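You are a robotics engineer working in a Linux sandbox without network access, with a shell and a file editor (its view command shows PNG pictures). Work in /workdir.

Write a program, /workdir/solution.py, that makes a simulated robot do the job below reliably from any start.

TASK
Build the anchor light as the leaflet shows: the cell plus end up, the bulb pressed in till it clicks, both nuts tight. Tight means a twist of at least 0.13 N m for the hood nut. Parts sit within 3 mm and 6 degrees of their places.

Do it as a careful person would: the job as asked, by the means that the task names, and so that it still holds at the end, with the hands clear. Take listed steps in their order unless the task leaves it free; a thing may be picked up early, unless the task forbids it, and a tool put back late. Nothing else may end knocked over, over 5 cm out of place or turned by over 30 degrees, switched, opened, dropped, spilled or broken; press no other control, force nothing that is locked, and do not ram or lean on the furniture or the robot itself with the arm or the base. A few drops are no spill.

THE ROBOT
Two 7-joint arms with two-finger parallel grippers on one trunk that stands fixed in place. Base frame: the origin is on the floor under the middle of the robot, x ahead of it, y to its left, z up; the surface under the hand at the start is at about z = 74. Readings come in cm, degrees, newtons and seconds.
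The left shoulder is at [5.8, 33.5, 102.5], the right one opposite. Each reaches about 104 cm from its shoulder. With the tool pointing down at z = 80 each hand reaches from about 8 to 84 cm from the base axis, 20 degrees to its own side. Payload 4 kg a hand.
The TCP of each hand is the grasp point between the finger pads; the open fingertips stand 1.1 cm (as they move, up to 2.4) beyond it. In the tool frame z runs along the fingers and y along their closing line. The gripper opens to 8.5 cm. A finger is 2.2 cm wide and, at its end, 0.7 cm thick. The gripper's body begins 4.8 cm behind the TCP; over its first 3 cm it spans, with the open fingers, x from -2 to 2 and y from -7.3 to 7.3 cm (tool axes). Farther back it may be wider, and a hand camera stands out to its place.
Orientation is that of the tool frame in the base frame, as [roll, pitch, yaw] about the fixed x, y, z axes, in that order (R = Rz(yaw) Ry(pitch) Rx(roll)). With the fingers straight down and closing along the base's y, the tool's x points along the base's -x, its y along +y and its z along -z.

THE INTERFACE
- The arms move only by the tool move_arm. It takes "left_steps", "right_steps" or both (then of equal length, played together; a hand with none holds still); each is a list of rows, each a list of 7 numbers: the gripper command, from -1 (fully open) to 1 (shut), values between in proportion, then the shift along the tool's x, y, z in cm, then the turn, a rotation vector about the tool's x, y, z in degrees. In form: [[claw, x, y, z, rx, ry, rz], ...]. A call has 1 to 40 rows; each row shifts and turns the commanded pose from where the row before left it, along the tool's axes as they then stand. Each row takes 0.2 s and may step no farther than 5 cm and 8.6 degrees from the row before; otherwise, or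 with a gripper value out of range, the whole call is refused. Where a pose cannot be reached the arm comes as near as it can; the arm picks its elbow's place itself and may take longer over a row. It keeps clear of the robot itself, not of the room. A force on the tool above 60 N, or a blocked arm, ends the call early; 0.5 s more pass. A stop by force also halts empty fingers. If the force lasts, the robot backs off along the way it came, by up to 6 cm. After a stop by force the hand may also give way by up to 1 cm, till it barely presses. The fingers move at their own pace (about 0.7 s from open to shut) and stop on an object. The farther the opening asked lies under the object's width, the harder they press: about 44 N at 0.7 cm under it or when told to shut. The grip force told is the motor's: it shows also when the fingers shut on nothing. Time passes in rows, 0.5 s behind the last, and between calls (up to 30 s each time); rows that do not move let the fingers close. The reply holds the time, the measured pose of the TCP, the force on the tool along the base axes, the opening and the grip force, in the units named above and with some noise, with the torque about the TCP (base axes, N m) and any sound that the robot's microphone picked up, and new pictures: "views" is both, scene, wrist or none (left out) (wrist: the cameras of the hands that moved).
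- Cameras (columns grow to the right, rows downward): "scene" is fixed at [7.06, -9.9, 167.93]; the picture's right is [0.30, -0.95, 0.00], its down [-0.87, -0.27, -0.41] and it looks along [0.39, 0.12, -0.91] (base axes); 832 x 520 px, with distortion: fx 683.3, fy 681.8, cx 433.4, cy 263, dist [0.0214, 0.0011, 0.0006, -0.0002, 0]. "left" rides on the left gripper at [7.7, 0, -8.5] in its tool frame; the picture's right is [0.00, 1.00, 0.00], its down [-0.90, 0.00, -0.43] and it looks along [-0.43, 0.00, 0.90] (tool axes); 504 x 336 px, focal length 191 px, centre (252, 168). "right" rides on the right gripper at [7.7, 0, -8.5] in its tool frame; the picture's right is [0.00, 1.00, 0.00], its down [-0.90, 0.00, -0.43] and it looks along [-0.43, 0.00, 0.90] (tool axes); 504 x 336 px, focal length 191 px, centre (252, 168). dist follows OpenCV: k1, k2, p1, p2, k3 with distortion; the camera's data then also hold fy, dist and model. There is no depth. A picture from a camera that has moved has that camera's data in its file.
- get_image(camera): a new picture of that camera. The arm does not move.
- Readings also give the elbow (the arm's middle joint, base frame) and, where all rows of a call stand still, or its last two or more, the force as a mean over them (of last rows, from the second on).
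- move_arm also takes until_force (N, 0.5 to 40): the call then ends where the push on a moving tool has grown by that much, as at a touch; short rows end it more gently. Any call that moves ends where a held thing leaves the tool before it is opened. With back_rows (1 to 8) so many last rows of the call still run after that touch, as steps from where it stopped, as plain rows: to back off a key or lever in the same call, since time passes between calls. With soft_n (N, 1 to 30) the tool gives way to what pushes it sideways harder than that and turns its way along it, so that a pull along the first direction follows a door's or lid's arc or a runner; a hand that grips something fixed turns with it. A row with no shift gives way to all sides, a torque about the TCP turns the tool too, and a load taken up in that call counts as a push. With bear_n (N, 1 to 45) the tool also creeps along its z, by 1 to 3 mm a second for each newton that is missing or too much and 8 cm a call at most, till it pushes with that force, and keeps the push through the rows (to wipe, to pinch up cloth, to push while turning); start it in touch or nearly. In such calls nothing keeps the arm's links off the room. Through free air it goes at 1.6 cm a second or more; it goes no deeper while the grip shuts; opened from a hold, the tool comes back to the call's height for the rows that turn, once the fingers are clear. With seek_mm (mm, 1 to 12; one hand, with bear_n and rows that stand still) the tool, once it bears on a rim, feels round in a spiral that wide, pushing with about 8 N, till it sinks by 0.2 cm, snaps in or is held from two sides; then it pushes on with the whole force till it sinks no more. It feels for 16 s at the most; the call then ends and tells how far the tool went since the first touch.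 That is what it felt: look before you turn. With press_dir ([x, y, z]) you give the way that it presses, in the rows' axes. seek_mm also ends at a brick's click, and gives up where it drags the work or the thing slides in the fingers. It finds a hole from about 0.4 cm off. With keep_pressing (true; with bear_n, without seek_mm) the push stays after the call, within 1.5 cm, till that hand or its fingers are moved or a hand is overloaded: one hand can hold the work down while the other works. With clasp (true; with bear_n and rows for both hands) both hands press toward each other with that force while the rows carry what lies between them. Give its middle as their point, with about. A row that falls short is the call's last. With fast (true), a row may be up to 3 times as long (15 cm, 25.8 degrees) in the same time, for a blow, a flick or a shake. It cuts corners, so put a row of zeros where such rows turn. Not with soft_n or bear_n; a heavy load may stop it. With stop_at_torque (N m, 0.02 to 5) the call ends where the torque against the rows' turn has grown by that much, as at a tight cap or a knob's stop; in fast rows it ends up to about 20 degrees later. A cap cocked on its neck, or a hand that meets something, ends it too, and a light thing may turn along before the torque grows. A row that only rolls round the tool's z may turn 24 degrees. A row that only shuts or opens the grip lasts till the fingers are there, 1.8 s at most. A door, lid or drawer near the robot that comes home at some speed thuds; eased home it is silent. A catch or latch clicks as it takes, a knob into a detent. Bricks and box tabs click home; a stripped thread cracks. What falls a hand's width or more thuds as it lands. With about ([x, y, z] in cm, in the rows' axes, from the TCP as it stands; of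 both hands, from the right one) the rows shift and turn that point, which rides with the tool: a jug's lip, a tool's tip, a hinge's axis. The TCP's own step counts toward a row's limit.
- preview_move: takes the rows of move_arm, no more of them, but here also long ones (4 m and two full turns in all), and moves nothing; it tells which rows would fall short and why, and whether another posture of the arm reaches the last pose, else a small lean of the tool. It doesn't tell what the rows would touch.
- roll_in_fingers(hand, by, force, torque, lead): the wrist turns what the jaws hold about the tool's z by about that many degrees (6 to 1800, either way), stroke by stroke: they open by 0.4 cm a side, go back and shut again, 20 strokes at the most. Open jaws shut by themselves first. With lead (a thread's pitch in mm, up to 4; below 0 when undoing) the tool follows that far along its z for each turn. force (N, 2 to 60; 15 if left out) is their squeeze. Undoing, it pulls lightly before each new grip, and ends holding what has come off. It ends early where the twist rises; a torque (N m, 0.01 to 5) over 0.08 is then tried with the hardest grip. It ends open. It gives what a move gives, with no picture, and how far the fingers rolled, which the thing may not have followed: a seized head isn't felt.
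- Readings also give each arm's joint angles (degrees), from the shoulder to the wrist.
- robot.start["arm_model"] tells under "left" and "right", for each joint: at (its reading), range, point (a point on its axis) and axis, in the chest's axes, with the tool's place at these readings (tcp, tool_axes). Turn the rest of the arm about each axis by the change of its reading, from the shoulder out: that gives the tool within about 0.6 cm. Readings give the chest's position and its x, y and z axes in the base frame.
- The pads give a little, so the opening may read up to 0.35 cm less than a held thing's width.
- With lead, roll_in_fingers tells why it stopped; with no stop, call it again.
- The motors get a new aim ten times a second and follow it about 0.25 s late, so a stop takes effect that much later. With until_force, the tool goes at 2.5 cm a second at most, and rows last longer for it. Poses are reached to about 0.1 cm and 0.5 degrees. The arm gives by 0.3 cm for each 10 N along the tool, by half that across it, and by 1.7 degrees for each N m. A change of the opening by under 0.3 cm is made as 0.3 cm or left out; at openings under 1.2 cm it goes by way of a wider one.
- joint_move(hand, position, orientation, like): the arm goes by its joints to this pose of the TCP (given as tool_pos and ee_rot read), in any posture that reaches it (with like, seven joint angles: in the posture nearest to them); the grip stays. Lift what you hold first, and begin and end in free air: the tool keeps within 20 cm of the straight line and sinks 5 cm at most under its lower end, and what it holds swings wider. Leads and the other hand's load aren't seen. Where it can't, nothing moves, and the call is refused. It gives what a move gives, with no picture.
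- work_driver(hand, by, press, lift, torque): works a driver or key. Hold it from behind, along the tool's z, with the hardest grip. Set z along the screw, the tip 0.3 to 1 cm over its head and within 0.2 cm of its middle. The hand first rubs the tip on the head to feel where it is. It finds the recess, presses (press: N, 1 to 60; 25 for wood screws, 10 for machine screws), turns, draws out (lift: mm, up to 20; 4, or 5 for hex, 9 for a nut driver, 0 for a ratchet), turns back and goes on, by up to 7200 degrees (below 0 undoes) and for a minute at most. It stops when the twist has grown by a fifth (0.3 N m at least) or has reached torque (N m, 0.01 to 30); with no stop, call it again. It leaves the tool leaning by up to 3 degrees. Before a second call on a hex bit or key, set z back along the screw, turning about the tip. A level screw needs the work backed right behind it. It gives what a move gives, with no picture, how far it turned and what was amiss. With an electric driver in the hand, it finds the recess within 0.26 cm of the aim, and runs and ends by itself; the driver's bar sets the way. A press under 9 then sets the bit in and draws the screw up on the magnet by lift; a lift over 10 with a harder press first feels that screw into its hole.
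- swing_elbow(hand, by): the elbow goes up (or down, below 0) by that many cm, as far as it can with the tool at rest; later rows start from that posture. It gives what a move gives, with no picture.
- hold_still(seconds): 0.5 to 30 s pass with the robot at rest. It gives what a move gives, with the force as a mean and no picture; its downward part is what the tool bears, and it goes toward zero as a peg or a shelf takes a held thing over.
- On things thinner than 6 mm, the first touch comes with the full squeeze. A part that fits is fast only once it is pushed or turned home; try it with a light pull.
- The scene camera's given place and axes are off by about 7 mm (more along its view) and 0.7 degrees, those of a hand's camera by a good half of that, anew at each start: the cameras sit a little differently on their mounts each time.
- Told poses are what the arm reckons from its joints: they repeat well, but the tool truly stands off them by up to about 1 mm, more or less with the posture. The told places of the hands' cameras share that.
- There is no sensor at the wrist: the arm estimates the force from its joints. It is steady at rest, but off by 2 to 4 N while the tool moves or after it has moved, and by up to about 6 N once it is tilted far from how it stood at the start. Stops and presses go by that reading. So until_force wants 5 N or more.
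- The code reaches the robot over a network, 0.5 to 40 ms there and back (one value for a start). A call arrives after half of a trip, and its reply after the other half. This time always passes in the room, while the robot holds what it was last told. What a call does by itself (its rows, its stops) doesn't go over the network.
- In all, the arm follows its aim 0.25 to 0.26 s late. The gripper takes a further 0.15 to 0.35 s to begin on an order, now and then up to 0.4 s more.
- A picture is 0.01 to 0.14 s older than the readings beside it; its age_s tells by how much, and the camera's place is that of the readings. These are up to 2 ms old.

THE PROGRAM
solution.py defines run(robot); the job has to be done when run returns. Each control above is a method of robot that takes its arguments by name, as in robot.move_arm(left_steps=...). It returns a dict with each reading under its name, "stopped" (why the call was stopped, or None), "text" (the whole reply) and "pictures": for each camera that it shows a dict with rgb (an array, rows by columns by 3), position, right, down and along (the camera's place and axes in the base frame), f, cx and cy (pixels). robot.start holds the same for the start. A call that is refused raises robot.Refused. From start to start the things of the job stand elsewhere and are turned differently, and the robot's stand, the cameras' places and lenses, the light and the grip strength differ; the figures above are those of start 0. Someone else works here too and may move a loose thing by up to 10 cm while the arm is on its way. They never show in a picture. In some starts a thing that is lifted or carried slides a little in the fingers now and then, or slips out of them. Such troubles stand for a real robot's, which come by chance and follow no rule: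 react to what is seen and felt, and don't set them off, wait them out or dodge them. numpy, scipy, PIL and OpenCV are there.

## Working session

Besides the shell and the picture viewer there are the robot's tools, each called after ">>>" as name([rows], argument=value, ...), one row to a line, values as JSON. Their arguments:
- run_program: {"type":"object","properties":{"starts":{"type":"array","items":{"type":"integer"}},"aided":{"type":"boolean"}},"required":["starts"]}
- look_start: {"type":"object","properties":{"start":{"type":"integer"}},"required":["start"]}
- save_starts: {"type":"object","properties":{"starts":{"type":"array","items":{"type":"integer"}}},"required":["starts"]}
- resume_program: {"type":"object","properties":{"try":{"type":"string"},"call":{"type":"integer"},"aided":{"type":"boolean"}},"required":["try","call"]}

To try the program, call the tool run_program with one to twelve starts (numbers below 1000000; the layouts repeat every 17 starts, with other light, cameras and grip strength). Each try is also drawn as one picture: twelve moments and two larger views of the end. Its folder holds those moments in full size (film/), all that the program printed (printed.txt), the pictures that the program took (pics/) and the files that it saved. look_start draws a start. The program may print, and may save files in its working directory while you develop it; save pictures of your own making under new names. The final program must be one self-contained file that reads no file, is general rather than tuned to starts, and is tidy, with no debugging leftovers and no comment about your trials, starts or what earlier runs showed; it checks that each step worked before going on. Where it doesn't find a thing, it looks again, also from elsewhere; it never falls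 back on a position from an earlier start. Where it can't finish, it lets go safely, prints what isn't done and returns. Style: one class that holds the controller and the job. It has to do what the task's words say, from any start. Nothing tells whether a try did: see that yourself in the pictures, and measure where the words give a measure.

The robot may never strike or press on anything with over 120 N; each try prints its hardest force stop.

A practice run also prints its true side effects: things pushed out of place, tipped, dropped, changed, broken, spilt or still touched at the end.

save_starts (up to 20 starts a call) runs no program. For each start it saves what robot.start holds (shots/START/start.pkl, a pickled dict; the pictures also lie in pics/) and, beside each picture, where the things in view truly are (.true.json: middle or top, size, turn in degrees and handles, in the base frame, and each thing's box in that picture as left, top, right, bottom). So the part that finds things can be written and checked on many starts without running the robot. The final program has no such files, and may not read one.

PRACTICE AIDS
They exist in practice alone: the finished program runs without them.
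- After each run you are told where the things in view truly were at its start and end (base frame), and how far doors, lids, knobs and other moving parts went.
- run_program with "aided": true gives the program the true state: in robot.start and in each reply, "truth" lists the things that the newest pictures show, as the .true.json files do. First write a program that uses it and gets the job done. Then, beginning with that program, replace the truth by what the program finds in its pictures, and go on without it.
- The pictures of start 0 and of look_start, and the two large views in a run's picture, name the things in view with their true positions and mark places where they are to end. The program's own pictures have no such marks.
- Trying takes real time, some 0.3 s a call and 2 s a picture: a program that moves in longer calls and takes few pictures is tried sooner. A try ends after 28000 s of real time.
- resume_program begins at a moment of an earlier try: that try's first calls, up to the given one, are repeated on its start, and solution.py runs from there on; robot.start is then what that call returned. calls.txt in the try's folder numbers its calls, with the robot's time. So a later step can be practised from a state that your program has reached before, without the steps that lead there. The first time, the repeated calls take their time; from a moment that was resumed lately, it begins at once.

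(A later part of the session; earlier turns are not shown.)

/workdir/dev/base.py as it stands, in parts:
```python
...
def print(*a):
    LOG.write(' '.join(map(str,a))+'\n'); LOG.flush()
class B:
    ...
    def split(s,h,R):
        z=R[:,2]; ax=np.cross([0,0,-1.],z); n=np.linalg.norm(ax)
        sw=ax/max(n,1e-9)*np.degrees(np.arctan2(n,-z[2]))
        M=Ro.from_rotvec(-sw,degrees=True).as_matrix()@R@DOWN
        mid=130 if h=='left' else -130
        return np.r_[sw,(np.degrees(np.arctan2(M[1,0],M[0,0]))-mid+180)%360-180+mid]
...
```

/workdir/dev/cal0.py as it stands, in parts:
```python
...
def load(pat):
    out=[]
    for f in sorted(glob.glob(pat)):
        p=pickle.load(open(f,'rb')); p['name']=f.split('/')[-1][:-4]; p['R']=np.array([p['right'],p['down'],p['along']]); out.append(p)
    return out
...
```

View /tmp/m.png

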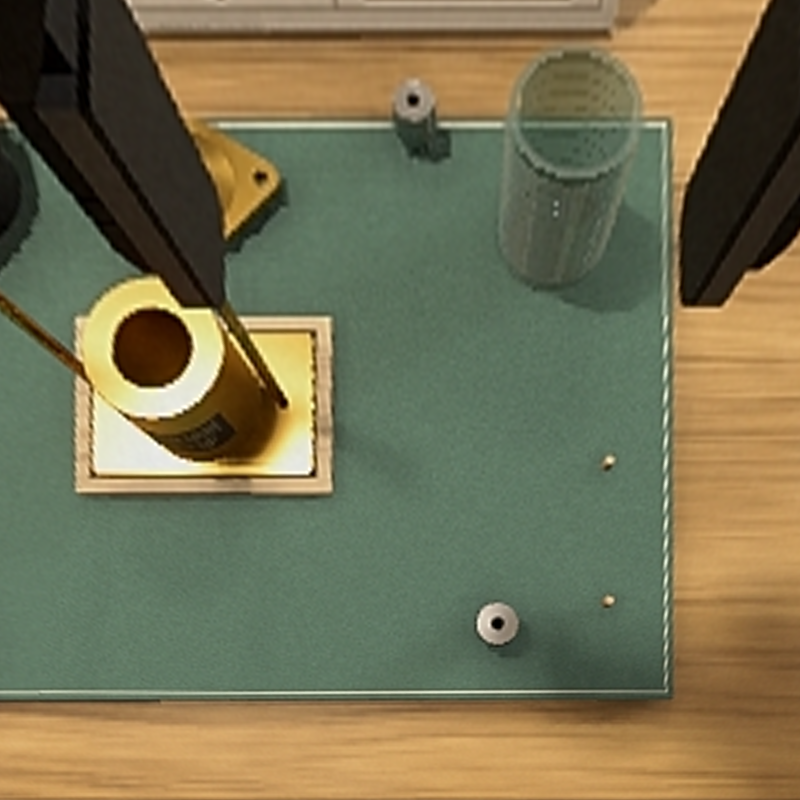

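```bash
cd /workdir; ls; ls dev runs; cat dev/base.py
```

```text
dev
pics
runs
shots
solution.py
start0
dev:
base.py
cal0.py
cal1.py
e1.py
e2.py
e3.py
e4.py
e5.py
e6.py
e7.py
geo0.py
mont.py

runs:
002_start0
003_start0
004_start0
005_start0
006_start0
007_start0
008_start0
009_start0
010_start0
011_start0
011_start4
import numpy as np, pickle, cv2, time
from scipy.spatial.transform import Rotation as Ro
np.set_printoptions(precision=2,suppress=True,linewidth=200)
DOWN=np.diag([-1.,1.,-1.])
def Rz(a): return Ro.from_euler('z',a,degrees=True).as_matrix()
def Ry(a): return Ro.from_euler('y',a,degrees=True).as_matrix()
def Rx(a): return Ro.from_euler('x',a,degrees=True).as_matrix()
def Y(a): return Rz(a)@DOWN
def claw(g): return float(np.clip(1-g/4.255,-1,1))
LOG=open('log.txt','w')
def print(*a):
    LOG.write(' '.join(map(str,a))+'\n'); LOG.flush()
class B:
    def __init__(s,robot):
        s.robot=robot; s.r=robot.start; s.n=0; s.truth={}
        s.claw={h:(1 if s.r[h+'_gripper_force']>10 else claw(s.r[h+'_finger_gap'])) for h in('left','right')}
        s.cmd={h:s.pose(h) for h in('left','right')}
    def pose(s,h):
        return np.array(s.r[h+'_tool_pos']),Ro.from_euler('xyz',s.r[h+'_ee_rot'],degrees=True).as_matrix()
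    def take(s,r):
        s.r={**s.r,**r}; return r
    def say(s,h,tag,r):
        extra=[l for l in r['text'].split('\n') if not l.startswith(('left_','right_','time:','chest','left joints','right joints'))]
        print(tag,h[0],'p',s.pose(h)[0],'F',r[h+'_force'],'Tz',r[h+'_torque'][2],'g',r[h+'_finger_gap'],r[h+'_gripper_force'],'t',r['time'],np.round(r[h+'_joint angles']).astype(int),*[e.replace('; the commanded pose now lies on the row\'s line, as far along as the tool got','').replace('the force on the tool changed by as much as was asked','force') for e in extra])
    def split(s,h,R):
        z=R[:,2]; ax=np.cross([0,0,-1.],z); n=np.linalg.norm(ax)
        sw=ax/max(n,1e-9)*np.degrees(np.arctan2(n,-z[2]))
        M=Ro.from_rotvec(-sw,degrees=True).as_matrix()@R@DOWN
        mid=130 if h=='left' else -130
        return np.r_[sw,(np.degrees(np.arctan2(M[1,0],M[0,0]))-mid+180)%360-180+mid]
    def rows(s,h,p,R,step=4.,turn=8.,start=None):
        p0,R0=start or s.cmd[h]; a,b=s.split(h,R0),s.split(h,R)
        n=max(1,int(np.ceil(max(np.linalg.norm(p-p0)/step,(np.linalg.norm((a-b)[:3])+abs(a-b)[3])/turn))))
        out=[];Rc=R0
        for i in range(n):
            q=a+(b-a)*(i+1)/n; Rn=Ro.from_rotvec(q[:3],degrees=True).as_matrix()@Y(q[3])
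            out.append([s.claw[h],*map(float,Rc.T@(p-p0)/n),*map(float,Ro.from_matrix(Rc.T@Rn).as_rotvec(degrees=True))]); Rc=Rn
        return out
    def go(s,h,p,R=None,step=4.,turn=8.,quiet=True,**k):
        p=np.array(p,float)
        if R is None: R=s.cmd[h][1]
        rows=s.rows(h,p,R,step,turn)
        for i in range(0,len(rows),40):
            r=s.take(s.robot.move_arm(**{h+'_steps':rows[i:i+40]},**k))
            if r['stopped']: break
        p1,R1=s.pose(h)
        s.cmd[h]=(p,R)
        if r['stopped'] or k or np.linalg.norm(p1-p)>.5: s.cmd[h]=(p1,R1)
        if not quiet or k or r['stopped'] or 'sound' in r['text']: s.say(h,f'go e{p1-p}',r)
        return r
    def up(s,h,d,**k): return s.go(h,s.cmd[h][0]+[0,0,d],**k)
    def still(s,h,n,**k):
        r=s.take(s.robot.move_arm(**{h+'_steps':[[s.claw[h],0,0,0,0,0,0]]*n},**k)); s.say(h,f'still {k}',r)
        if k: s.cmd[h]=s.pose(h)
        return r
    def grip(s,h,g):
        s.claw[h]=claw(g)
        r=s.take(s.robot.move_arm(**{h+'_steps':[[s.claw[h],0,0,0,0,0,0]]})); s.say(h,f'grip {g}',r)
        return r
    def pic(s,c,tag='',show=()):
        s.take(s.robot.hold_still(seconds=0.5))
        r=s.robot.get_image(camera=c)
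        p=r['pictures'][c]
        s.seen=r.get('truth') or []
        for t in s.seen:
            s.truth[t['name']]=t
            if any(t["name"].endswith(k) for k in show): print('   truth',t['name'],t['centre'],t['yaw'],t['tilt'],t['foot_top_z'])
        d=dict(p); d['cam']=c; d['truth']=r.get('truth'); d['read']={k:v for k,v in s.r.items() if k not in('pictures','scene','left','right','arm_model','truth')}
        pickle.dump(d,open(f'p{s.n:03d}_{c}_{tag}.pkl','wb')); s.n+=1
        return p
    def where(s,name): 
        t=[t for k,t in s.truth.items() if k.endswith(name)][0]
        return np.array(t['centre']),t['yaw']
    def lookat(s,h,target,az,el,dist):
        R=Rz(az)@Ry(-(90-el-25.5-5))@DOWN
        v=np.array([np.cos(np.radians(az))*np.cos(np.radians(el)),np.sin(np.radians(az))*np.cos(np.radians(el)),-np.sin(np.radians(el))])
        return s.go(h,np.array(target)-v*dist-R@[7.7,0,-8.5],R)
def az(a): return np.array([np.cos(np.radians(a)),np.sin(np.radians(a)),0])
def lean(a,al):
    z=-np.cos(np.radians(al))*np.array([0,0,1.])-np.sin(np.radians(al))*a
    x=-np.cos(np.radians(al))*a+np.sin(np.radians(al))*np.array([0,0,1.])
    return np.c_[x,np.cross(z,x),z]
L,R='left','right'; C=np.array([46.5,-5,0])
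```

```bash
cd /workdir; cat dev/cal0.py; echo ------; cat dev/cal1.py; echo -----; cat dev/geo0.py; echo ------; cat dev/mont.py; echo -----; cat dev/e7.py
```

```text
import glob,pickle,numpy as np,cv2,sys
from scipy.spatial.transform import Rotation as Ro
from scipy.optimize import least_squares
from scipy.ndimage import map_coordinates
np.set_printoptions(precision=3,suppress=True,linewidth=200)
def load(pat):
    out=[]
    for f in sorted(glob.glob(pat)):
        p=pickle.load(open(f,'rb')); p['name']=f.split('/')[-1][:-4]; p['R']=np.array([p['right'],p['down'],p['along']]); out.append(p)
    return out
def proj(p,P,c=np.zeros(7)):
    q=(P-p['position'])@p['R'].T
    q=(q-c[3:6])@Ro.from_rotvec(c[:3],degrees=True).as_matrix()
    return q[:,:2]/np.maximum(q[:,2:],1e-3)*(p['f']+c[6])+[p['cx']-.5,p['cy']-.5]
def ray(p,uv,c):
    d=np.c_[(np.atleast_2d(uv)-[p['cx']-.5,p['cy']-.5])/(p['f']+c[6]),np.ones(len(np.atleast_2d(uv)))]
    return p['position']+c[3:6]@p['R'], d@Ro.from_rotvec(c[:3],degrees=True).as_matrix().T@p['R']
def board(g):
    x,y,yaw,z,a,b=g
    t=np.linspace(-.97,.97,60)
    P=np.r_[np.c_[a*t,b+0*t],np.c_[a*t,-b+0*t],np.c_[a+0*t,b*t],np.c_[-a+0*t,b*t]]
    T=np.r_[np.tile([1,0],(120,1)),np.tile([0,1],(120,1))]
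    R=Ro.from_euler('z',yaw,degrees=True).as_matrix()
    return np.c_[P,0*P[:,0]]@R.T+[x,y,z],np.c_[T,0*T[:,0]]@R.T
def calib(pics,g0,verbose=True,wf=0.01):
  x=np.r_[np.zeros(7),g0]
  for rng in (6,4,3,2,2):
    obs=[]
    for p in pics:
        P,T=board(x[7:]); uv=proj(p,P,x[:7]); t=proj(p,P+.01*T,x[:7])-uv; t/=np.linalg.norm(t,axis=1)[:,None]+1e-9; n=t[:,::-1]*[1,-1]
        ok=(uv[:,0]>8)&(uv[:,0]<496)&(uv[:,1]>8)&(uv[:,1]<328)
        s=np.arange(-rng-3,rng+3.01,.25)
        g=cv2.GaussianBlur(p['rgb'][:,:,2].astype(np.float32),(0,0),.7)
        S=uv[:,None]+n[:,None]*s[None,:,None]
        v=sum(map_coordinates(g,[S[...,1]+k*t[:,1:],S[...,0]+k*t[:,:1]],order=3,mode='nearest') for k in(-1,0,1))/3
        r=v[:,8:-8]-np.maximum(v[:,:-16],v[:,16:]); r2=v[:,8:-8]-(v[:,:-16]+v[:,16:])/2
        k=r[:,4:-4].argmax(1)+4; i=np.arange(len(k)); ok&=r[i,k]>12
        a,b,c=v[i,k+8-2],v[i,k+8],v[i,k+8+2]; off=np.clip((a-c)/(2*(a-2*b+c)-1e-9)*.5,-1,1)
        m=uv+n*(s[8:-8][k]+off)[:,None]
        obs.append((p,ok,m,n))
    def res(x,split=False):
        P,_=board(x[7:]); r=[((proj(p,P,x[:7])-m)*n).sum(1)[ok] for p,ok,m,n in obs]
        if split: return r
        return np.r_[np.concatenate(r),x[:3]*.3,x[3:6]*.3,x[6]*wf,(x[10]-74.9)*30,(x[7]-g0[0])*0]
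    x=least_squares(res,x,loss='soft_l1',f_scale=.3).x
  if verbose:
    print(x)
    print([ (len(r),round(float(np.median(abs(r))),2)) for r in res(x,True) if len(r)])
  return x
if __name__=='__main__':
    pics=load('runs/003_start0/p0*.pkl')
    for p in pics[::3]:
        d=p['read'];c=p['cam'];R=Ro.from_euler('xyz',d[c+'_ee_rot'],degrees=True).as_matrix()
        print(p['name'],R.T@(p['position']-d[c+'_tool_pos']),R.T@p['along'],R.T@p['right'],p['age_s'])
    x=calib(pics,[46.5,-5,0,74.9,14.4,23.4])
    x=calib(pics,[46.5,-5,0,74.9,14.4,23.4],wf=100)
    np.save('/tmp/cr.npy',x)
    pics=load('runs/002_start0/p0*left*.pkl')
    x=calib(pics,[46.5,-5,0,74.9,14.4,23.4],wf=100)
------
import sys; sys.path.insert(0,'dev')
from cal0 import *
th=np.radians(25.5); CR=np.array([[0,1,0],[-np.cos(th),0,-np.sin(th)],[-np.sin(th),0,np.cos(th)]]); CP=np.array([7.7,0,-8.5])
def tcp(pics):
    for p in pics:
        d=p['read'];c=p['cam'];R=Ro.from_euler('xyz',d[c+'_ee_rot'],degrees=True).as_matrix()
        p['position']=d[c+'_tool_pos']+R@CP; p['R']=CR@R.T; p['tR']=R; p['tp']=np.array(d[c+'_tool_pos'])
    return pics
if __name__=='__main__':
    pics=tcp(load('runs/003_start0/p0*.pkl'))
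    x=calib(pics,[46.5,-5,0,74.9,14.4,23.4],wf=100)
    np.save('/tmp/cr.npy',x)
    pl=tcp(load('runs/002_start0/p0*left*.pkl'))
    xl=calib(pl,[46.5,-5,0,74.9,14.4,23.4],wf=100)
    out=[]
    for p,c,gap,tip in [(pics[18],x,8.51,1.1),(pl[9],xl,8.51,1.1),(pics[20],x,4.24,2.2),(pics[21],x,2.13,2.35)]:
        im=cv2.resize(p['rgb'][:,:,::-1],None,fx=4,fy=4,interpolation=cv2.INTER_CUBIC); im=(255*(im/255.)**.6).astype(np.uint8)
        P=np.array([[a,b*(gap/2+e),z] for a in(-1.1,1.1) for b in(-1,1) for e in (0,.7) for z in (tip,tip-3.75)])
        for u in (proj(p,P@p['tR'].T+p['tp'],c[:7])+.5)*4: cv2.circle(im,(int(u[0]),int(u[1])),2,(0,0,255),-1)
        out.append(im[150*4:300*4,140*4:364*4])
    cv2.imwrite('/tmp/m.png',np.vstack([np.hstack(out[:2]),np.hstack(out[2:])]))
-----
import sys; sys.path.insert(0,'dev')
from cal0 import *
def edges(p,uv,n,rng):
    s=np.arange(-rng-1,rng+1.01,.25)
    g=cv2.GaussianBlur(np.sqrt(p['rgb'].astype(np.float32))*16,(0,0),.7)
    S=uv[:,None]+n[:,None]*s[None,:,None]
    v=np.stack([map_coordinates(g[...,c],[S[...,1],S[...,0]],order=3,mode='nearest') for c in range(3)],-1)
    d=np.linalg.norm(v[:,4:]-v[:,:-4],axis=2); ss=s[2:-2]
    k=(d*np.exp(-.3*(ss/rng)**2))[:,1:-1].argmax(1)+1;i=np.arange(len(k))
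    a,b,c=d[i,k-1],d[i,k],d[i,k+1]; off=np.clip((a-c)/(2*(a-2*b+c)-1e-9),-1,1)*.25
    return uv+n*(ss[k]+off)[:,None],b
def circ(g,n=60):
    a=np.linspace(0,2*np.pi,n,endpoint=False)
    return np.c_[g[0]+g[3]*np.cos(a),g[1]+g[3]*np.sin(a),g[2]+0*a],np.c_[-np.sin(a),np.cos(a),0*a]
def fitc(pics,c,g,fix=(),rngs=(4,3,2,1.5,1.5)):
    g=np.array(g,float);g0=g.copy()
    for rng in rngs:
        obs=[]
        for p in pics:
            P,T=circ(g);uv=proj(p,P,c);t=proj(p,P+.01*T,c)-uv;t/=np.linalg.norm(t,axis=1)[:,None];n=t[:,::-1]*[1,-1]
            m,w=edges(p,uv,n,rng);ok=(w>8)&(uv>5).all(1)&(uv[:,0]<499)&(uv[:,1]<200);obs.append((p,ok,m,n))
        f=lambda g:np.concatenate([((proj(p,circ(g)[0],c)-m)*n).sum(1)[ok] for p,ok,m,n in obs]+[[(g[i]-g0[i])*100 for i in fix]])
        r=least_squares(f,g,loss='cauchy',f_scale=.3);g=r.x
    return g,round(float(np.median(abs(r.fun))),2),len(r.fun)
def tri(obs,c):
    A=0;b=0
    for p,uv in obs:
        o,d=ray(p,uv,c);d=d[0]/np.linalg.norm(d);M=np.eye(3)-np.outer(d,d);A=A+M;b=b+M@o
    return np.linalg.solve(A,b)
if __name__=='__main__':
    pics=load('runs/003_start0/p0*.pkl');x=calib(pics,[46.5,-5,0,74.9,14.4,23.4],False,wf=100);c=x[:7]
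    U=lambda X,Y:(400-(X%580+.5)/2-.5,270-(Y%540+.5)/2-.5)
    print('well',tri([(pics[8],U(294,241)),(pics[10],U(873,241)),(pics[13],U(1453,184))],c))
    print('rodL',tri([(pics[8],U(186,152)),(pics[10],U(870,69))],c))
    print('rodR',tri([(pics[8],U(400,152)),(pics[10],U(878,255))],c))
    print('rodLfoot',tri([(pics[8],U(238,261)),(pics[13],U(1389,235))],c))
    print('hoodholeR',tri([(pics[8],U(331,132)),(pics[10],U(1037,298)),(pics[15],U(330,836))],c))
    print('hoodholeL',tri([(pics[8],U(236,141)),(pics[10],U(1002,192)),(pics[15],U(262,723))],c))
    print('knob',tri([(pics[8],U(279,119)),(pics[10],U(1029,229)),(pics[15],U(292,760))],c))
    print('deckhole',tri([(pics[8],U(130,166)),(pics[10],U(952,105)),(pics[15],U(175,637))],c))
    B=[pics[i] for i in(7,8,9,10,13,15,17)]
    for r in (1.75,3.0): print('well',fitc(B,c,[46.55,-5.14,79.5,r]))
    print('nut',fitc([pics[i] for i in(6,7,8,18,19,20)],c,[35.2,-19.9,76.9,1.05]),fitc([pics[i] for i in(18,19,20)],c,[35.2,-19.9,76.9,.3],fix=[2]))
    for r in (.7,1.2): print('socket',fitc([pics[i] for i in(14,15,16)],c,[57.65,7.4,78.9,r],fix=[2]))
    print('lens',fitc([pics[i] for i in(0,8,17)],c,[55.25,-22.8,81.1,2.8],fix=[2]))
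------
import sys,pickle,numpy as np,cv2
# usage: mont.py out cols scale rot files...
out,cols,sc,rot=sys.argv[1],int(sys.argv[2]),float(sys.argv[3]),int(sys.argv[4])
ims=[]
for f in sys.argv[5:]:
    crop=None
    if ':' in f: f,c=f.split(':'); crop=list(map(int,c.split(',')))
    im=pickle.load(open(f,'rb'))['rgb'][:,:,::-1] if f.endswith('pkl') else cv2.imread(f)
    if crop: im=im[crop[1]:crop[3],crop[0]:crop[2]]
    if rot: im=im[::-1,::-1]
    im=cv2.resize(np.ascontiguousarray(im),None,fx=sc,fy=sc,interpolation=cv2.INTER_CUBIC if sc>=1 else cv2.INTER_AREA)
    cv2.putText(im,f.split('/')[-1][:-4],(3,12),0,0.4,(0,255,255),1)
    ims.append(im)
h=max(i.shape[0] for i in ims);w=max(i.shape[1] for i in ims)
W=np.zeros((h*((len(ims)+cols-1)//cols),w*cols,3),np.uint8)
for k,i in enumerate(ims): W[k//cols*h:k//cols*h+i.shape[0],k%cols*w:k%cols*w+i.shape[1]]=i
cv2.imwrite(out,W)
-----
def run(robot):
    b=B(robot); b.pic('scene'); b.go(L,[40,40,106],Y(30)); b.go(R,[42,-20,100],Y(-30)); b.pic(R)
    base=b.where('base')[0]
    near=np.array(min([t['centre'] for t in b.seen if 'nut' in t['name']],key=lambda c:c[1])[:2])
    f=lambda:min([t for t in b.seen if 'nut' in t['name']],key=lambda t:np.hypot(*(np.array(t['centre'][:2])-near)))
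    def rep(tag):
        b.pic(R,tag); t=f(); print(tag,t['centre'],t['tilt'],'gap',b.r['right_finger_gap'],b.r['right_gripper_force'],b.pose(R)[0],b.r['time']); return t
    for k,(shut,z) in enumerate([(0,78.15),(1.7,78.15),(0,77.6),(1.7,77.6),(0,78.15)]):
        b.claw[R]=claw(4); b.go(R,[*near,84],Y(0)); c=rep('far')['centre']; near=np.array(c[:2])
        b.go(R,[*near,81]); t=rep('near'); near=np.array(t['centre'][:2]); dz=t['centre'][2]-75.9
        if t['tilt']>5: break
        b.go(R,[*near,z+dz]); rep('down'); b.grip(R,shut); rep('shut'); r=b.up(R,2,step=.5); rep('up2')
        r=b.up(R,8,step=1); t=rep('up10')
        if t['centre'][2]<78: continue
        b.up(R,-9); b.up(R,-1.5,step=.2,until_force=5); b.grip(R,4); b.up(R,3)
```

View /workdir/start0/pics/000_scene.png

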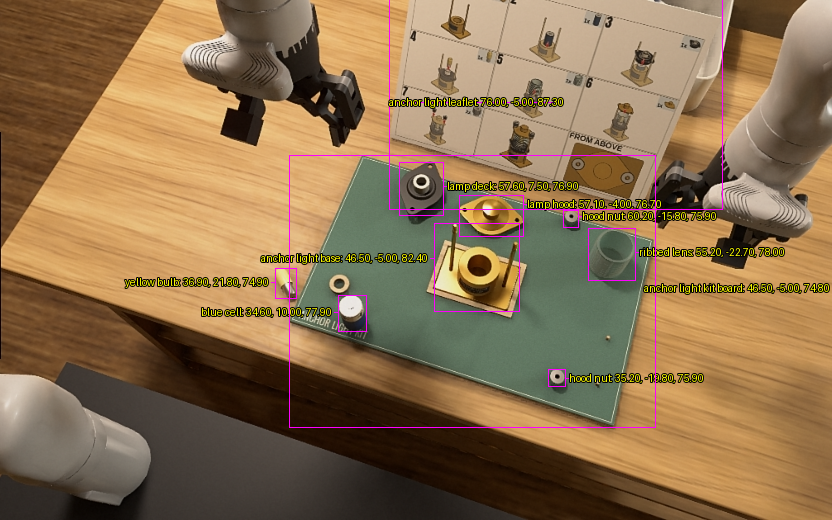

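```bash
cd /workdir; python3 - <<'E'
import json,glob
for s in range(17):
    T={}
    for f in sorted(glob.glob(f'shots/{s}/pics/*.true.json')):
        d=json.load(open(f))
        for t in (d if isinstance(d,list) else d.get('things',d.get('truth',[]))): T[t['name']]=t
    if s==0: print(T)
    b=[t for k,t in T.items() if k.endswith('base')]
    b=b[0]['centre'] if b else None
    print(s,b,'|',' '.join(f"{k.split()[-1] if 'nut' not in k else 'nut'}({t['centre'][0]:.0f},{t['centre'][1]:.0f},{t['centre'][2]:.1f};{t['yaw']:.0f},{t['tilt']:.0f})" for k,t in T.items() if not k.endswith('base')))
E
```

```text
{'blue cell': {'name': 'blue cell', 'centre': [34.6, 10.0, 77.9], 'size': [3.3, 3.3, 6.1], 'yaw': 121.0, 'tilt': 0, 'foot_top_z': [74.9, 81.0], 'box': [338, 295, 366, 331]}, 'lamp deck': {'name': 'lamp deck', 'centre': [57.6, 7.5, 76.9], 'size': [10.0, 6.9, 4.0], 'yaw': -1.0, 'tilt': 0, 'foot_top_z': [74.9, 78.9], 'box': [399, 162, 443, 215]}, 'ribbed lens': {'name': 'ribbed lens', 'centre': [55.2, -22.7, 78.0], 'size': [5.6, 5.6, 6.2], 'yaw': 166.0, 'tilt': 0, 'foot_top_z': [74.9, 81.1], 'box': [588, 228, 635, 280]}, 'lamp hood': {'name': 'lamp hood', 'centre': [57.1, -4.0, 76.7], 'size': [10.0, 6.9, 3.6], 'yaw': 96.0, 'tilt': 0, 'foot_top_z': [74.9, 78.5], 'box': [459, 195, 523, 236]}, 'yellow bulb': {'name': 'yellow bulb', 'centre': [36.9, 21.8, 74.9], 'size': [1.9, 1.9, 4.7], 'yaw': 138.0, 'tilt': 90, 'foot_top_z': [73.6, 76.3], 'box': [275, 268, 296, 298]}, 'hood nut': {'name': 'hood nut', 'centre': [60.2, -15.8, 75.9], 'size': [2.1, 2.1, 2.0], 'yaw': 149.0, 'tilt': 0, 'foot_top_z': [74.9, 76.9], 'box': [563, 210, 578, 227]}, 'anchor light base': {'name': 'anchor light base', 'centre': [46.5, -5.0, 82.4], 'size': [11.2, 7.2, 15.0], 'yaw': -90.0, 'tilt': 0, 'foot_top_z':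 [74.9, 89.9], 'box': [434, 223, 519, 311]}, 'anchor light kit board': {'name': 'anchor light kit board', 'centre': [46.5, -5.0, 74.8], 'size': [48.0, 30.0, 1.7], 'yaw': -90.0, 'tilt': 0, 'foot_top_z': [74.0, 75.7], 'box': [289, 155, 655, 427]}, 'anchor light leaflet': {'name': 'anchor light leaflet', 'centre': [76.0, -5.0, 87.3], 'size': [42.0, 19.3, 26.5], 'yaw': -90.0, 'tilt': 0, 'foot_top_z': [74.0, 100.5], 'box': [389, -5, 722, 209]}}
0 [46.5, -5.0, 82.4] | cell(35,10,77.9;121,0) deck(58,8,76.9;-1,0) lens(55,-23,78.0;166,0) hood(57,-4,76.7;96,0) bulb(37,22,74.9;138,90) nut(60,-16,75.9;149,0) board(46,-5,74.8;-90,0) leaflet(76,-5,87.3;-90,0)
1 [51.5, 0.0, 82.4] | cell(37,-1,77.9;-167,0) deck(48,13,76.9;-158,0) lens(38,-18,78.0;-53,0) hood(43,-29,75.8;-21,0) bulb(48,21,75.8;-46,90) nut(62,6,75.9;60,0) board(52,0,74.8;-90,0) leaflet(80,1,87.3;-94,0)
2 [46.5, -10.0, 82.4] | cell(27,0,75.6;90,90) deck(33,-18,76.9;-95,0) lens(57,-41,77.1;157,0) hood(41,-42,75.8;50,0) bulb(48,13,75.8;-173,90) nut(47,-19,75.9;-151,0) leaflet(74,-9,87.3;-88,0) board(46,-10,74.8;-90,0)
3 [41.5, 0.0, 82.4] | cell(31,14,77.9;142,0) deck(44,18,76.9;50,0) lens(38,-19,78.0;-168,0) hood(30,2,76.7;-156,0) bulb(28,22,75.8;119,90) nut(31,-31,75.0;-84,0) board(42,0,74.8;-90,0) leaflet(69,-5,87.3;-89,0)
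4 [46.5, 0.0, 82.4] | cell(32,-7,77.9;-24,0) deck(48,15,76.9;-17,0) lens(58,4,78.0;-10,0) hood(34,8,76.7;106,0) bulb(59,21,75.8;-78,90) nut(47,-19,75.9;-77,0) board(46,0,74.8;-90,0) leaflet(74,10,87.3;-93,0)
5 [46.5, 5.0, 82.4] | cell(34,15,77.9;-174,0) deck(30,26,76.6;98,13) lens(37,-5,78.0;71,0) hood(50,-9,76.7;103,0) bulb(44,32,74.9;-61,90) nut(53,3,75.9;119,0) board(46,5,74.8;-90,0) leaflet(74,11,87.3;-86,0)
6 [51.5, -5.0, 82.4] | cell(53,10,77.9;-174,0) deck(65,9,76.9;-79,0) lens(51,-36,77.1;24,0) hood(38,-4,76.7;-66,0) bulb(40,15,75.8;-109,90) nut(56,-15,75.9;75,0) board(52,-5,74.8;-90,0)
7 [41.5, 5.0, 82.4] | cell(28,7,77.9;111,0) deck(49,20,76.9;104,0) lens(30,-9,78.0;-102,0) hood(51,-13,76.7;127,0) bulb(36,27,75.8;152,90) nut(41,-9,75.9;111,0) leaflet(69,6,87.3;-94,0) board(42,5,74.8;-90,0)
8 [46.5, 0.0, 82.4] | cell(36,10,77.9;-112,0) deck(46,14,76.9;-175,0) lens(36,1,78.0;-105,0) hood(55,-13,76.7;-151,0) bulb(48,27,74.9;53,90) nut(42,-23,75.9;-38,0) board(46,0,74.8;-90,0) leaflet(74,1,87.3;-93,0)
9 [51.5, 5.0, 82.4] | cell(41,18,77.9;-179,0) deck(64,22,76.9;167,0) lens(44,-11,78.0;91,0) hood(64,8,76.7;39,0) bulb(56,28,75.8;-62,90) nut(66,-3,75.9;136,0) board(52,5,74.8;-90,0)
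10 [46.5, -5.0, 82.4] | cell(41,5,77.9;-16,0) deck(33,10,76.9;106,0) lens(55,-15,78.0;-78,0) hood(42,-38,75.8;153,0) bulb(44,15,75.8;-105,90) nut(61,1,75.9;-160,0) board(46,-5,74.8;-90,0) leaflet(76,-9,87.3;-89,0)
11 [41.5, 10.0, 82.4] | cell(22,21,75.6;-88,90) deck(52,21,76.9;161,0) lens(28,13,78.0;-89,0) hood(54,-7,76.7;-47,0) bulb(39,28,75.8;103,90) nut(28,1,75.9;35,0) board(42,10,74.8;-90,0) leaflet(71,10,87.3;-90,0)
12 [41.5, 5.0, 82.4] | cell(36,21,77.9;17,0) deck(48,19,76.9;57,0) lens(49,-5,78.0;-88,0) hood(32,7,76.7;-85,0) bulb(31,33,74.9;135,90) nut(34,-22,75.0;82,0) leaflet(69,6,87.3;-89,0) board(42,5,74.8;-90,0)
13 [46.5, 5.0, 82.4] | cell(60,21,77.9;-23,0) deck(47,20,76.9;81,0) lens(37,-19,78.0;-97,0) hood(50,-11,76.7;29,0) bulb(39,35,75.0;-56,90) nut(60,5,75.9;-79,0) board(46,5,74.8;-90,0) leaflet(75,8,87.3;-89,0)
14 [46.5, -10.0, 82.4] | cell(40,-1,77.9;159,0) deck(55,7,76.9;-121,0) lens(59,-10,78.0;-126,0) hood(42,-21,76.7;-177,0) bulb(33,12,75.8;49,90) nut(61,-36,75.0;-11,90) board(46,-10,74.8;-90,0) leaflet(76,-10,87.3;-90,0)
15 [41.5, -10.0, 82.4] | cell(28,-13,77.9;103,0) deck(30,8,76.9;91,0) lens(36,-43,77.1;114,0) hood(53,-18,76.7;-154,0) bulb(31,21,75.0;-46,90) nut(36,-28,75.9;89,0) board(42,-10,74.8;-90,0) leaflet(71,-10,87.3;-90,0)
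16 [56.5, 5.0, 82.4] | cell(43,19,77.9;10,0) deck(55,22,76.9;-35,0) lens(47,-27,77.1;33,0) hood(46,4,76.7;0,0) bulb(43,31,74.9;130,90) nut(69,12,75.9;78,0) board(56,5,74.8;-90,0)
```

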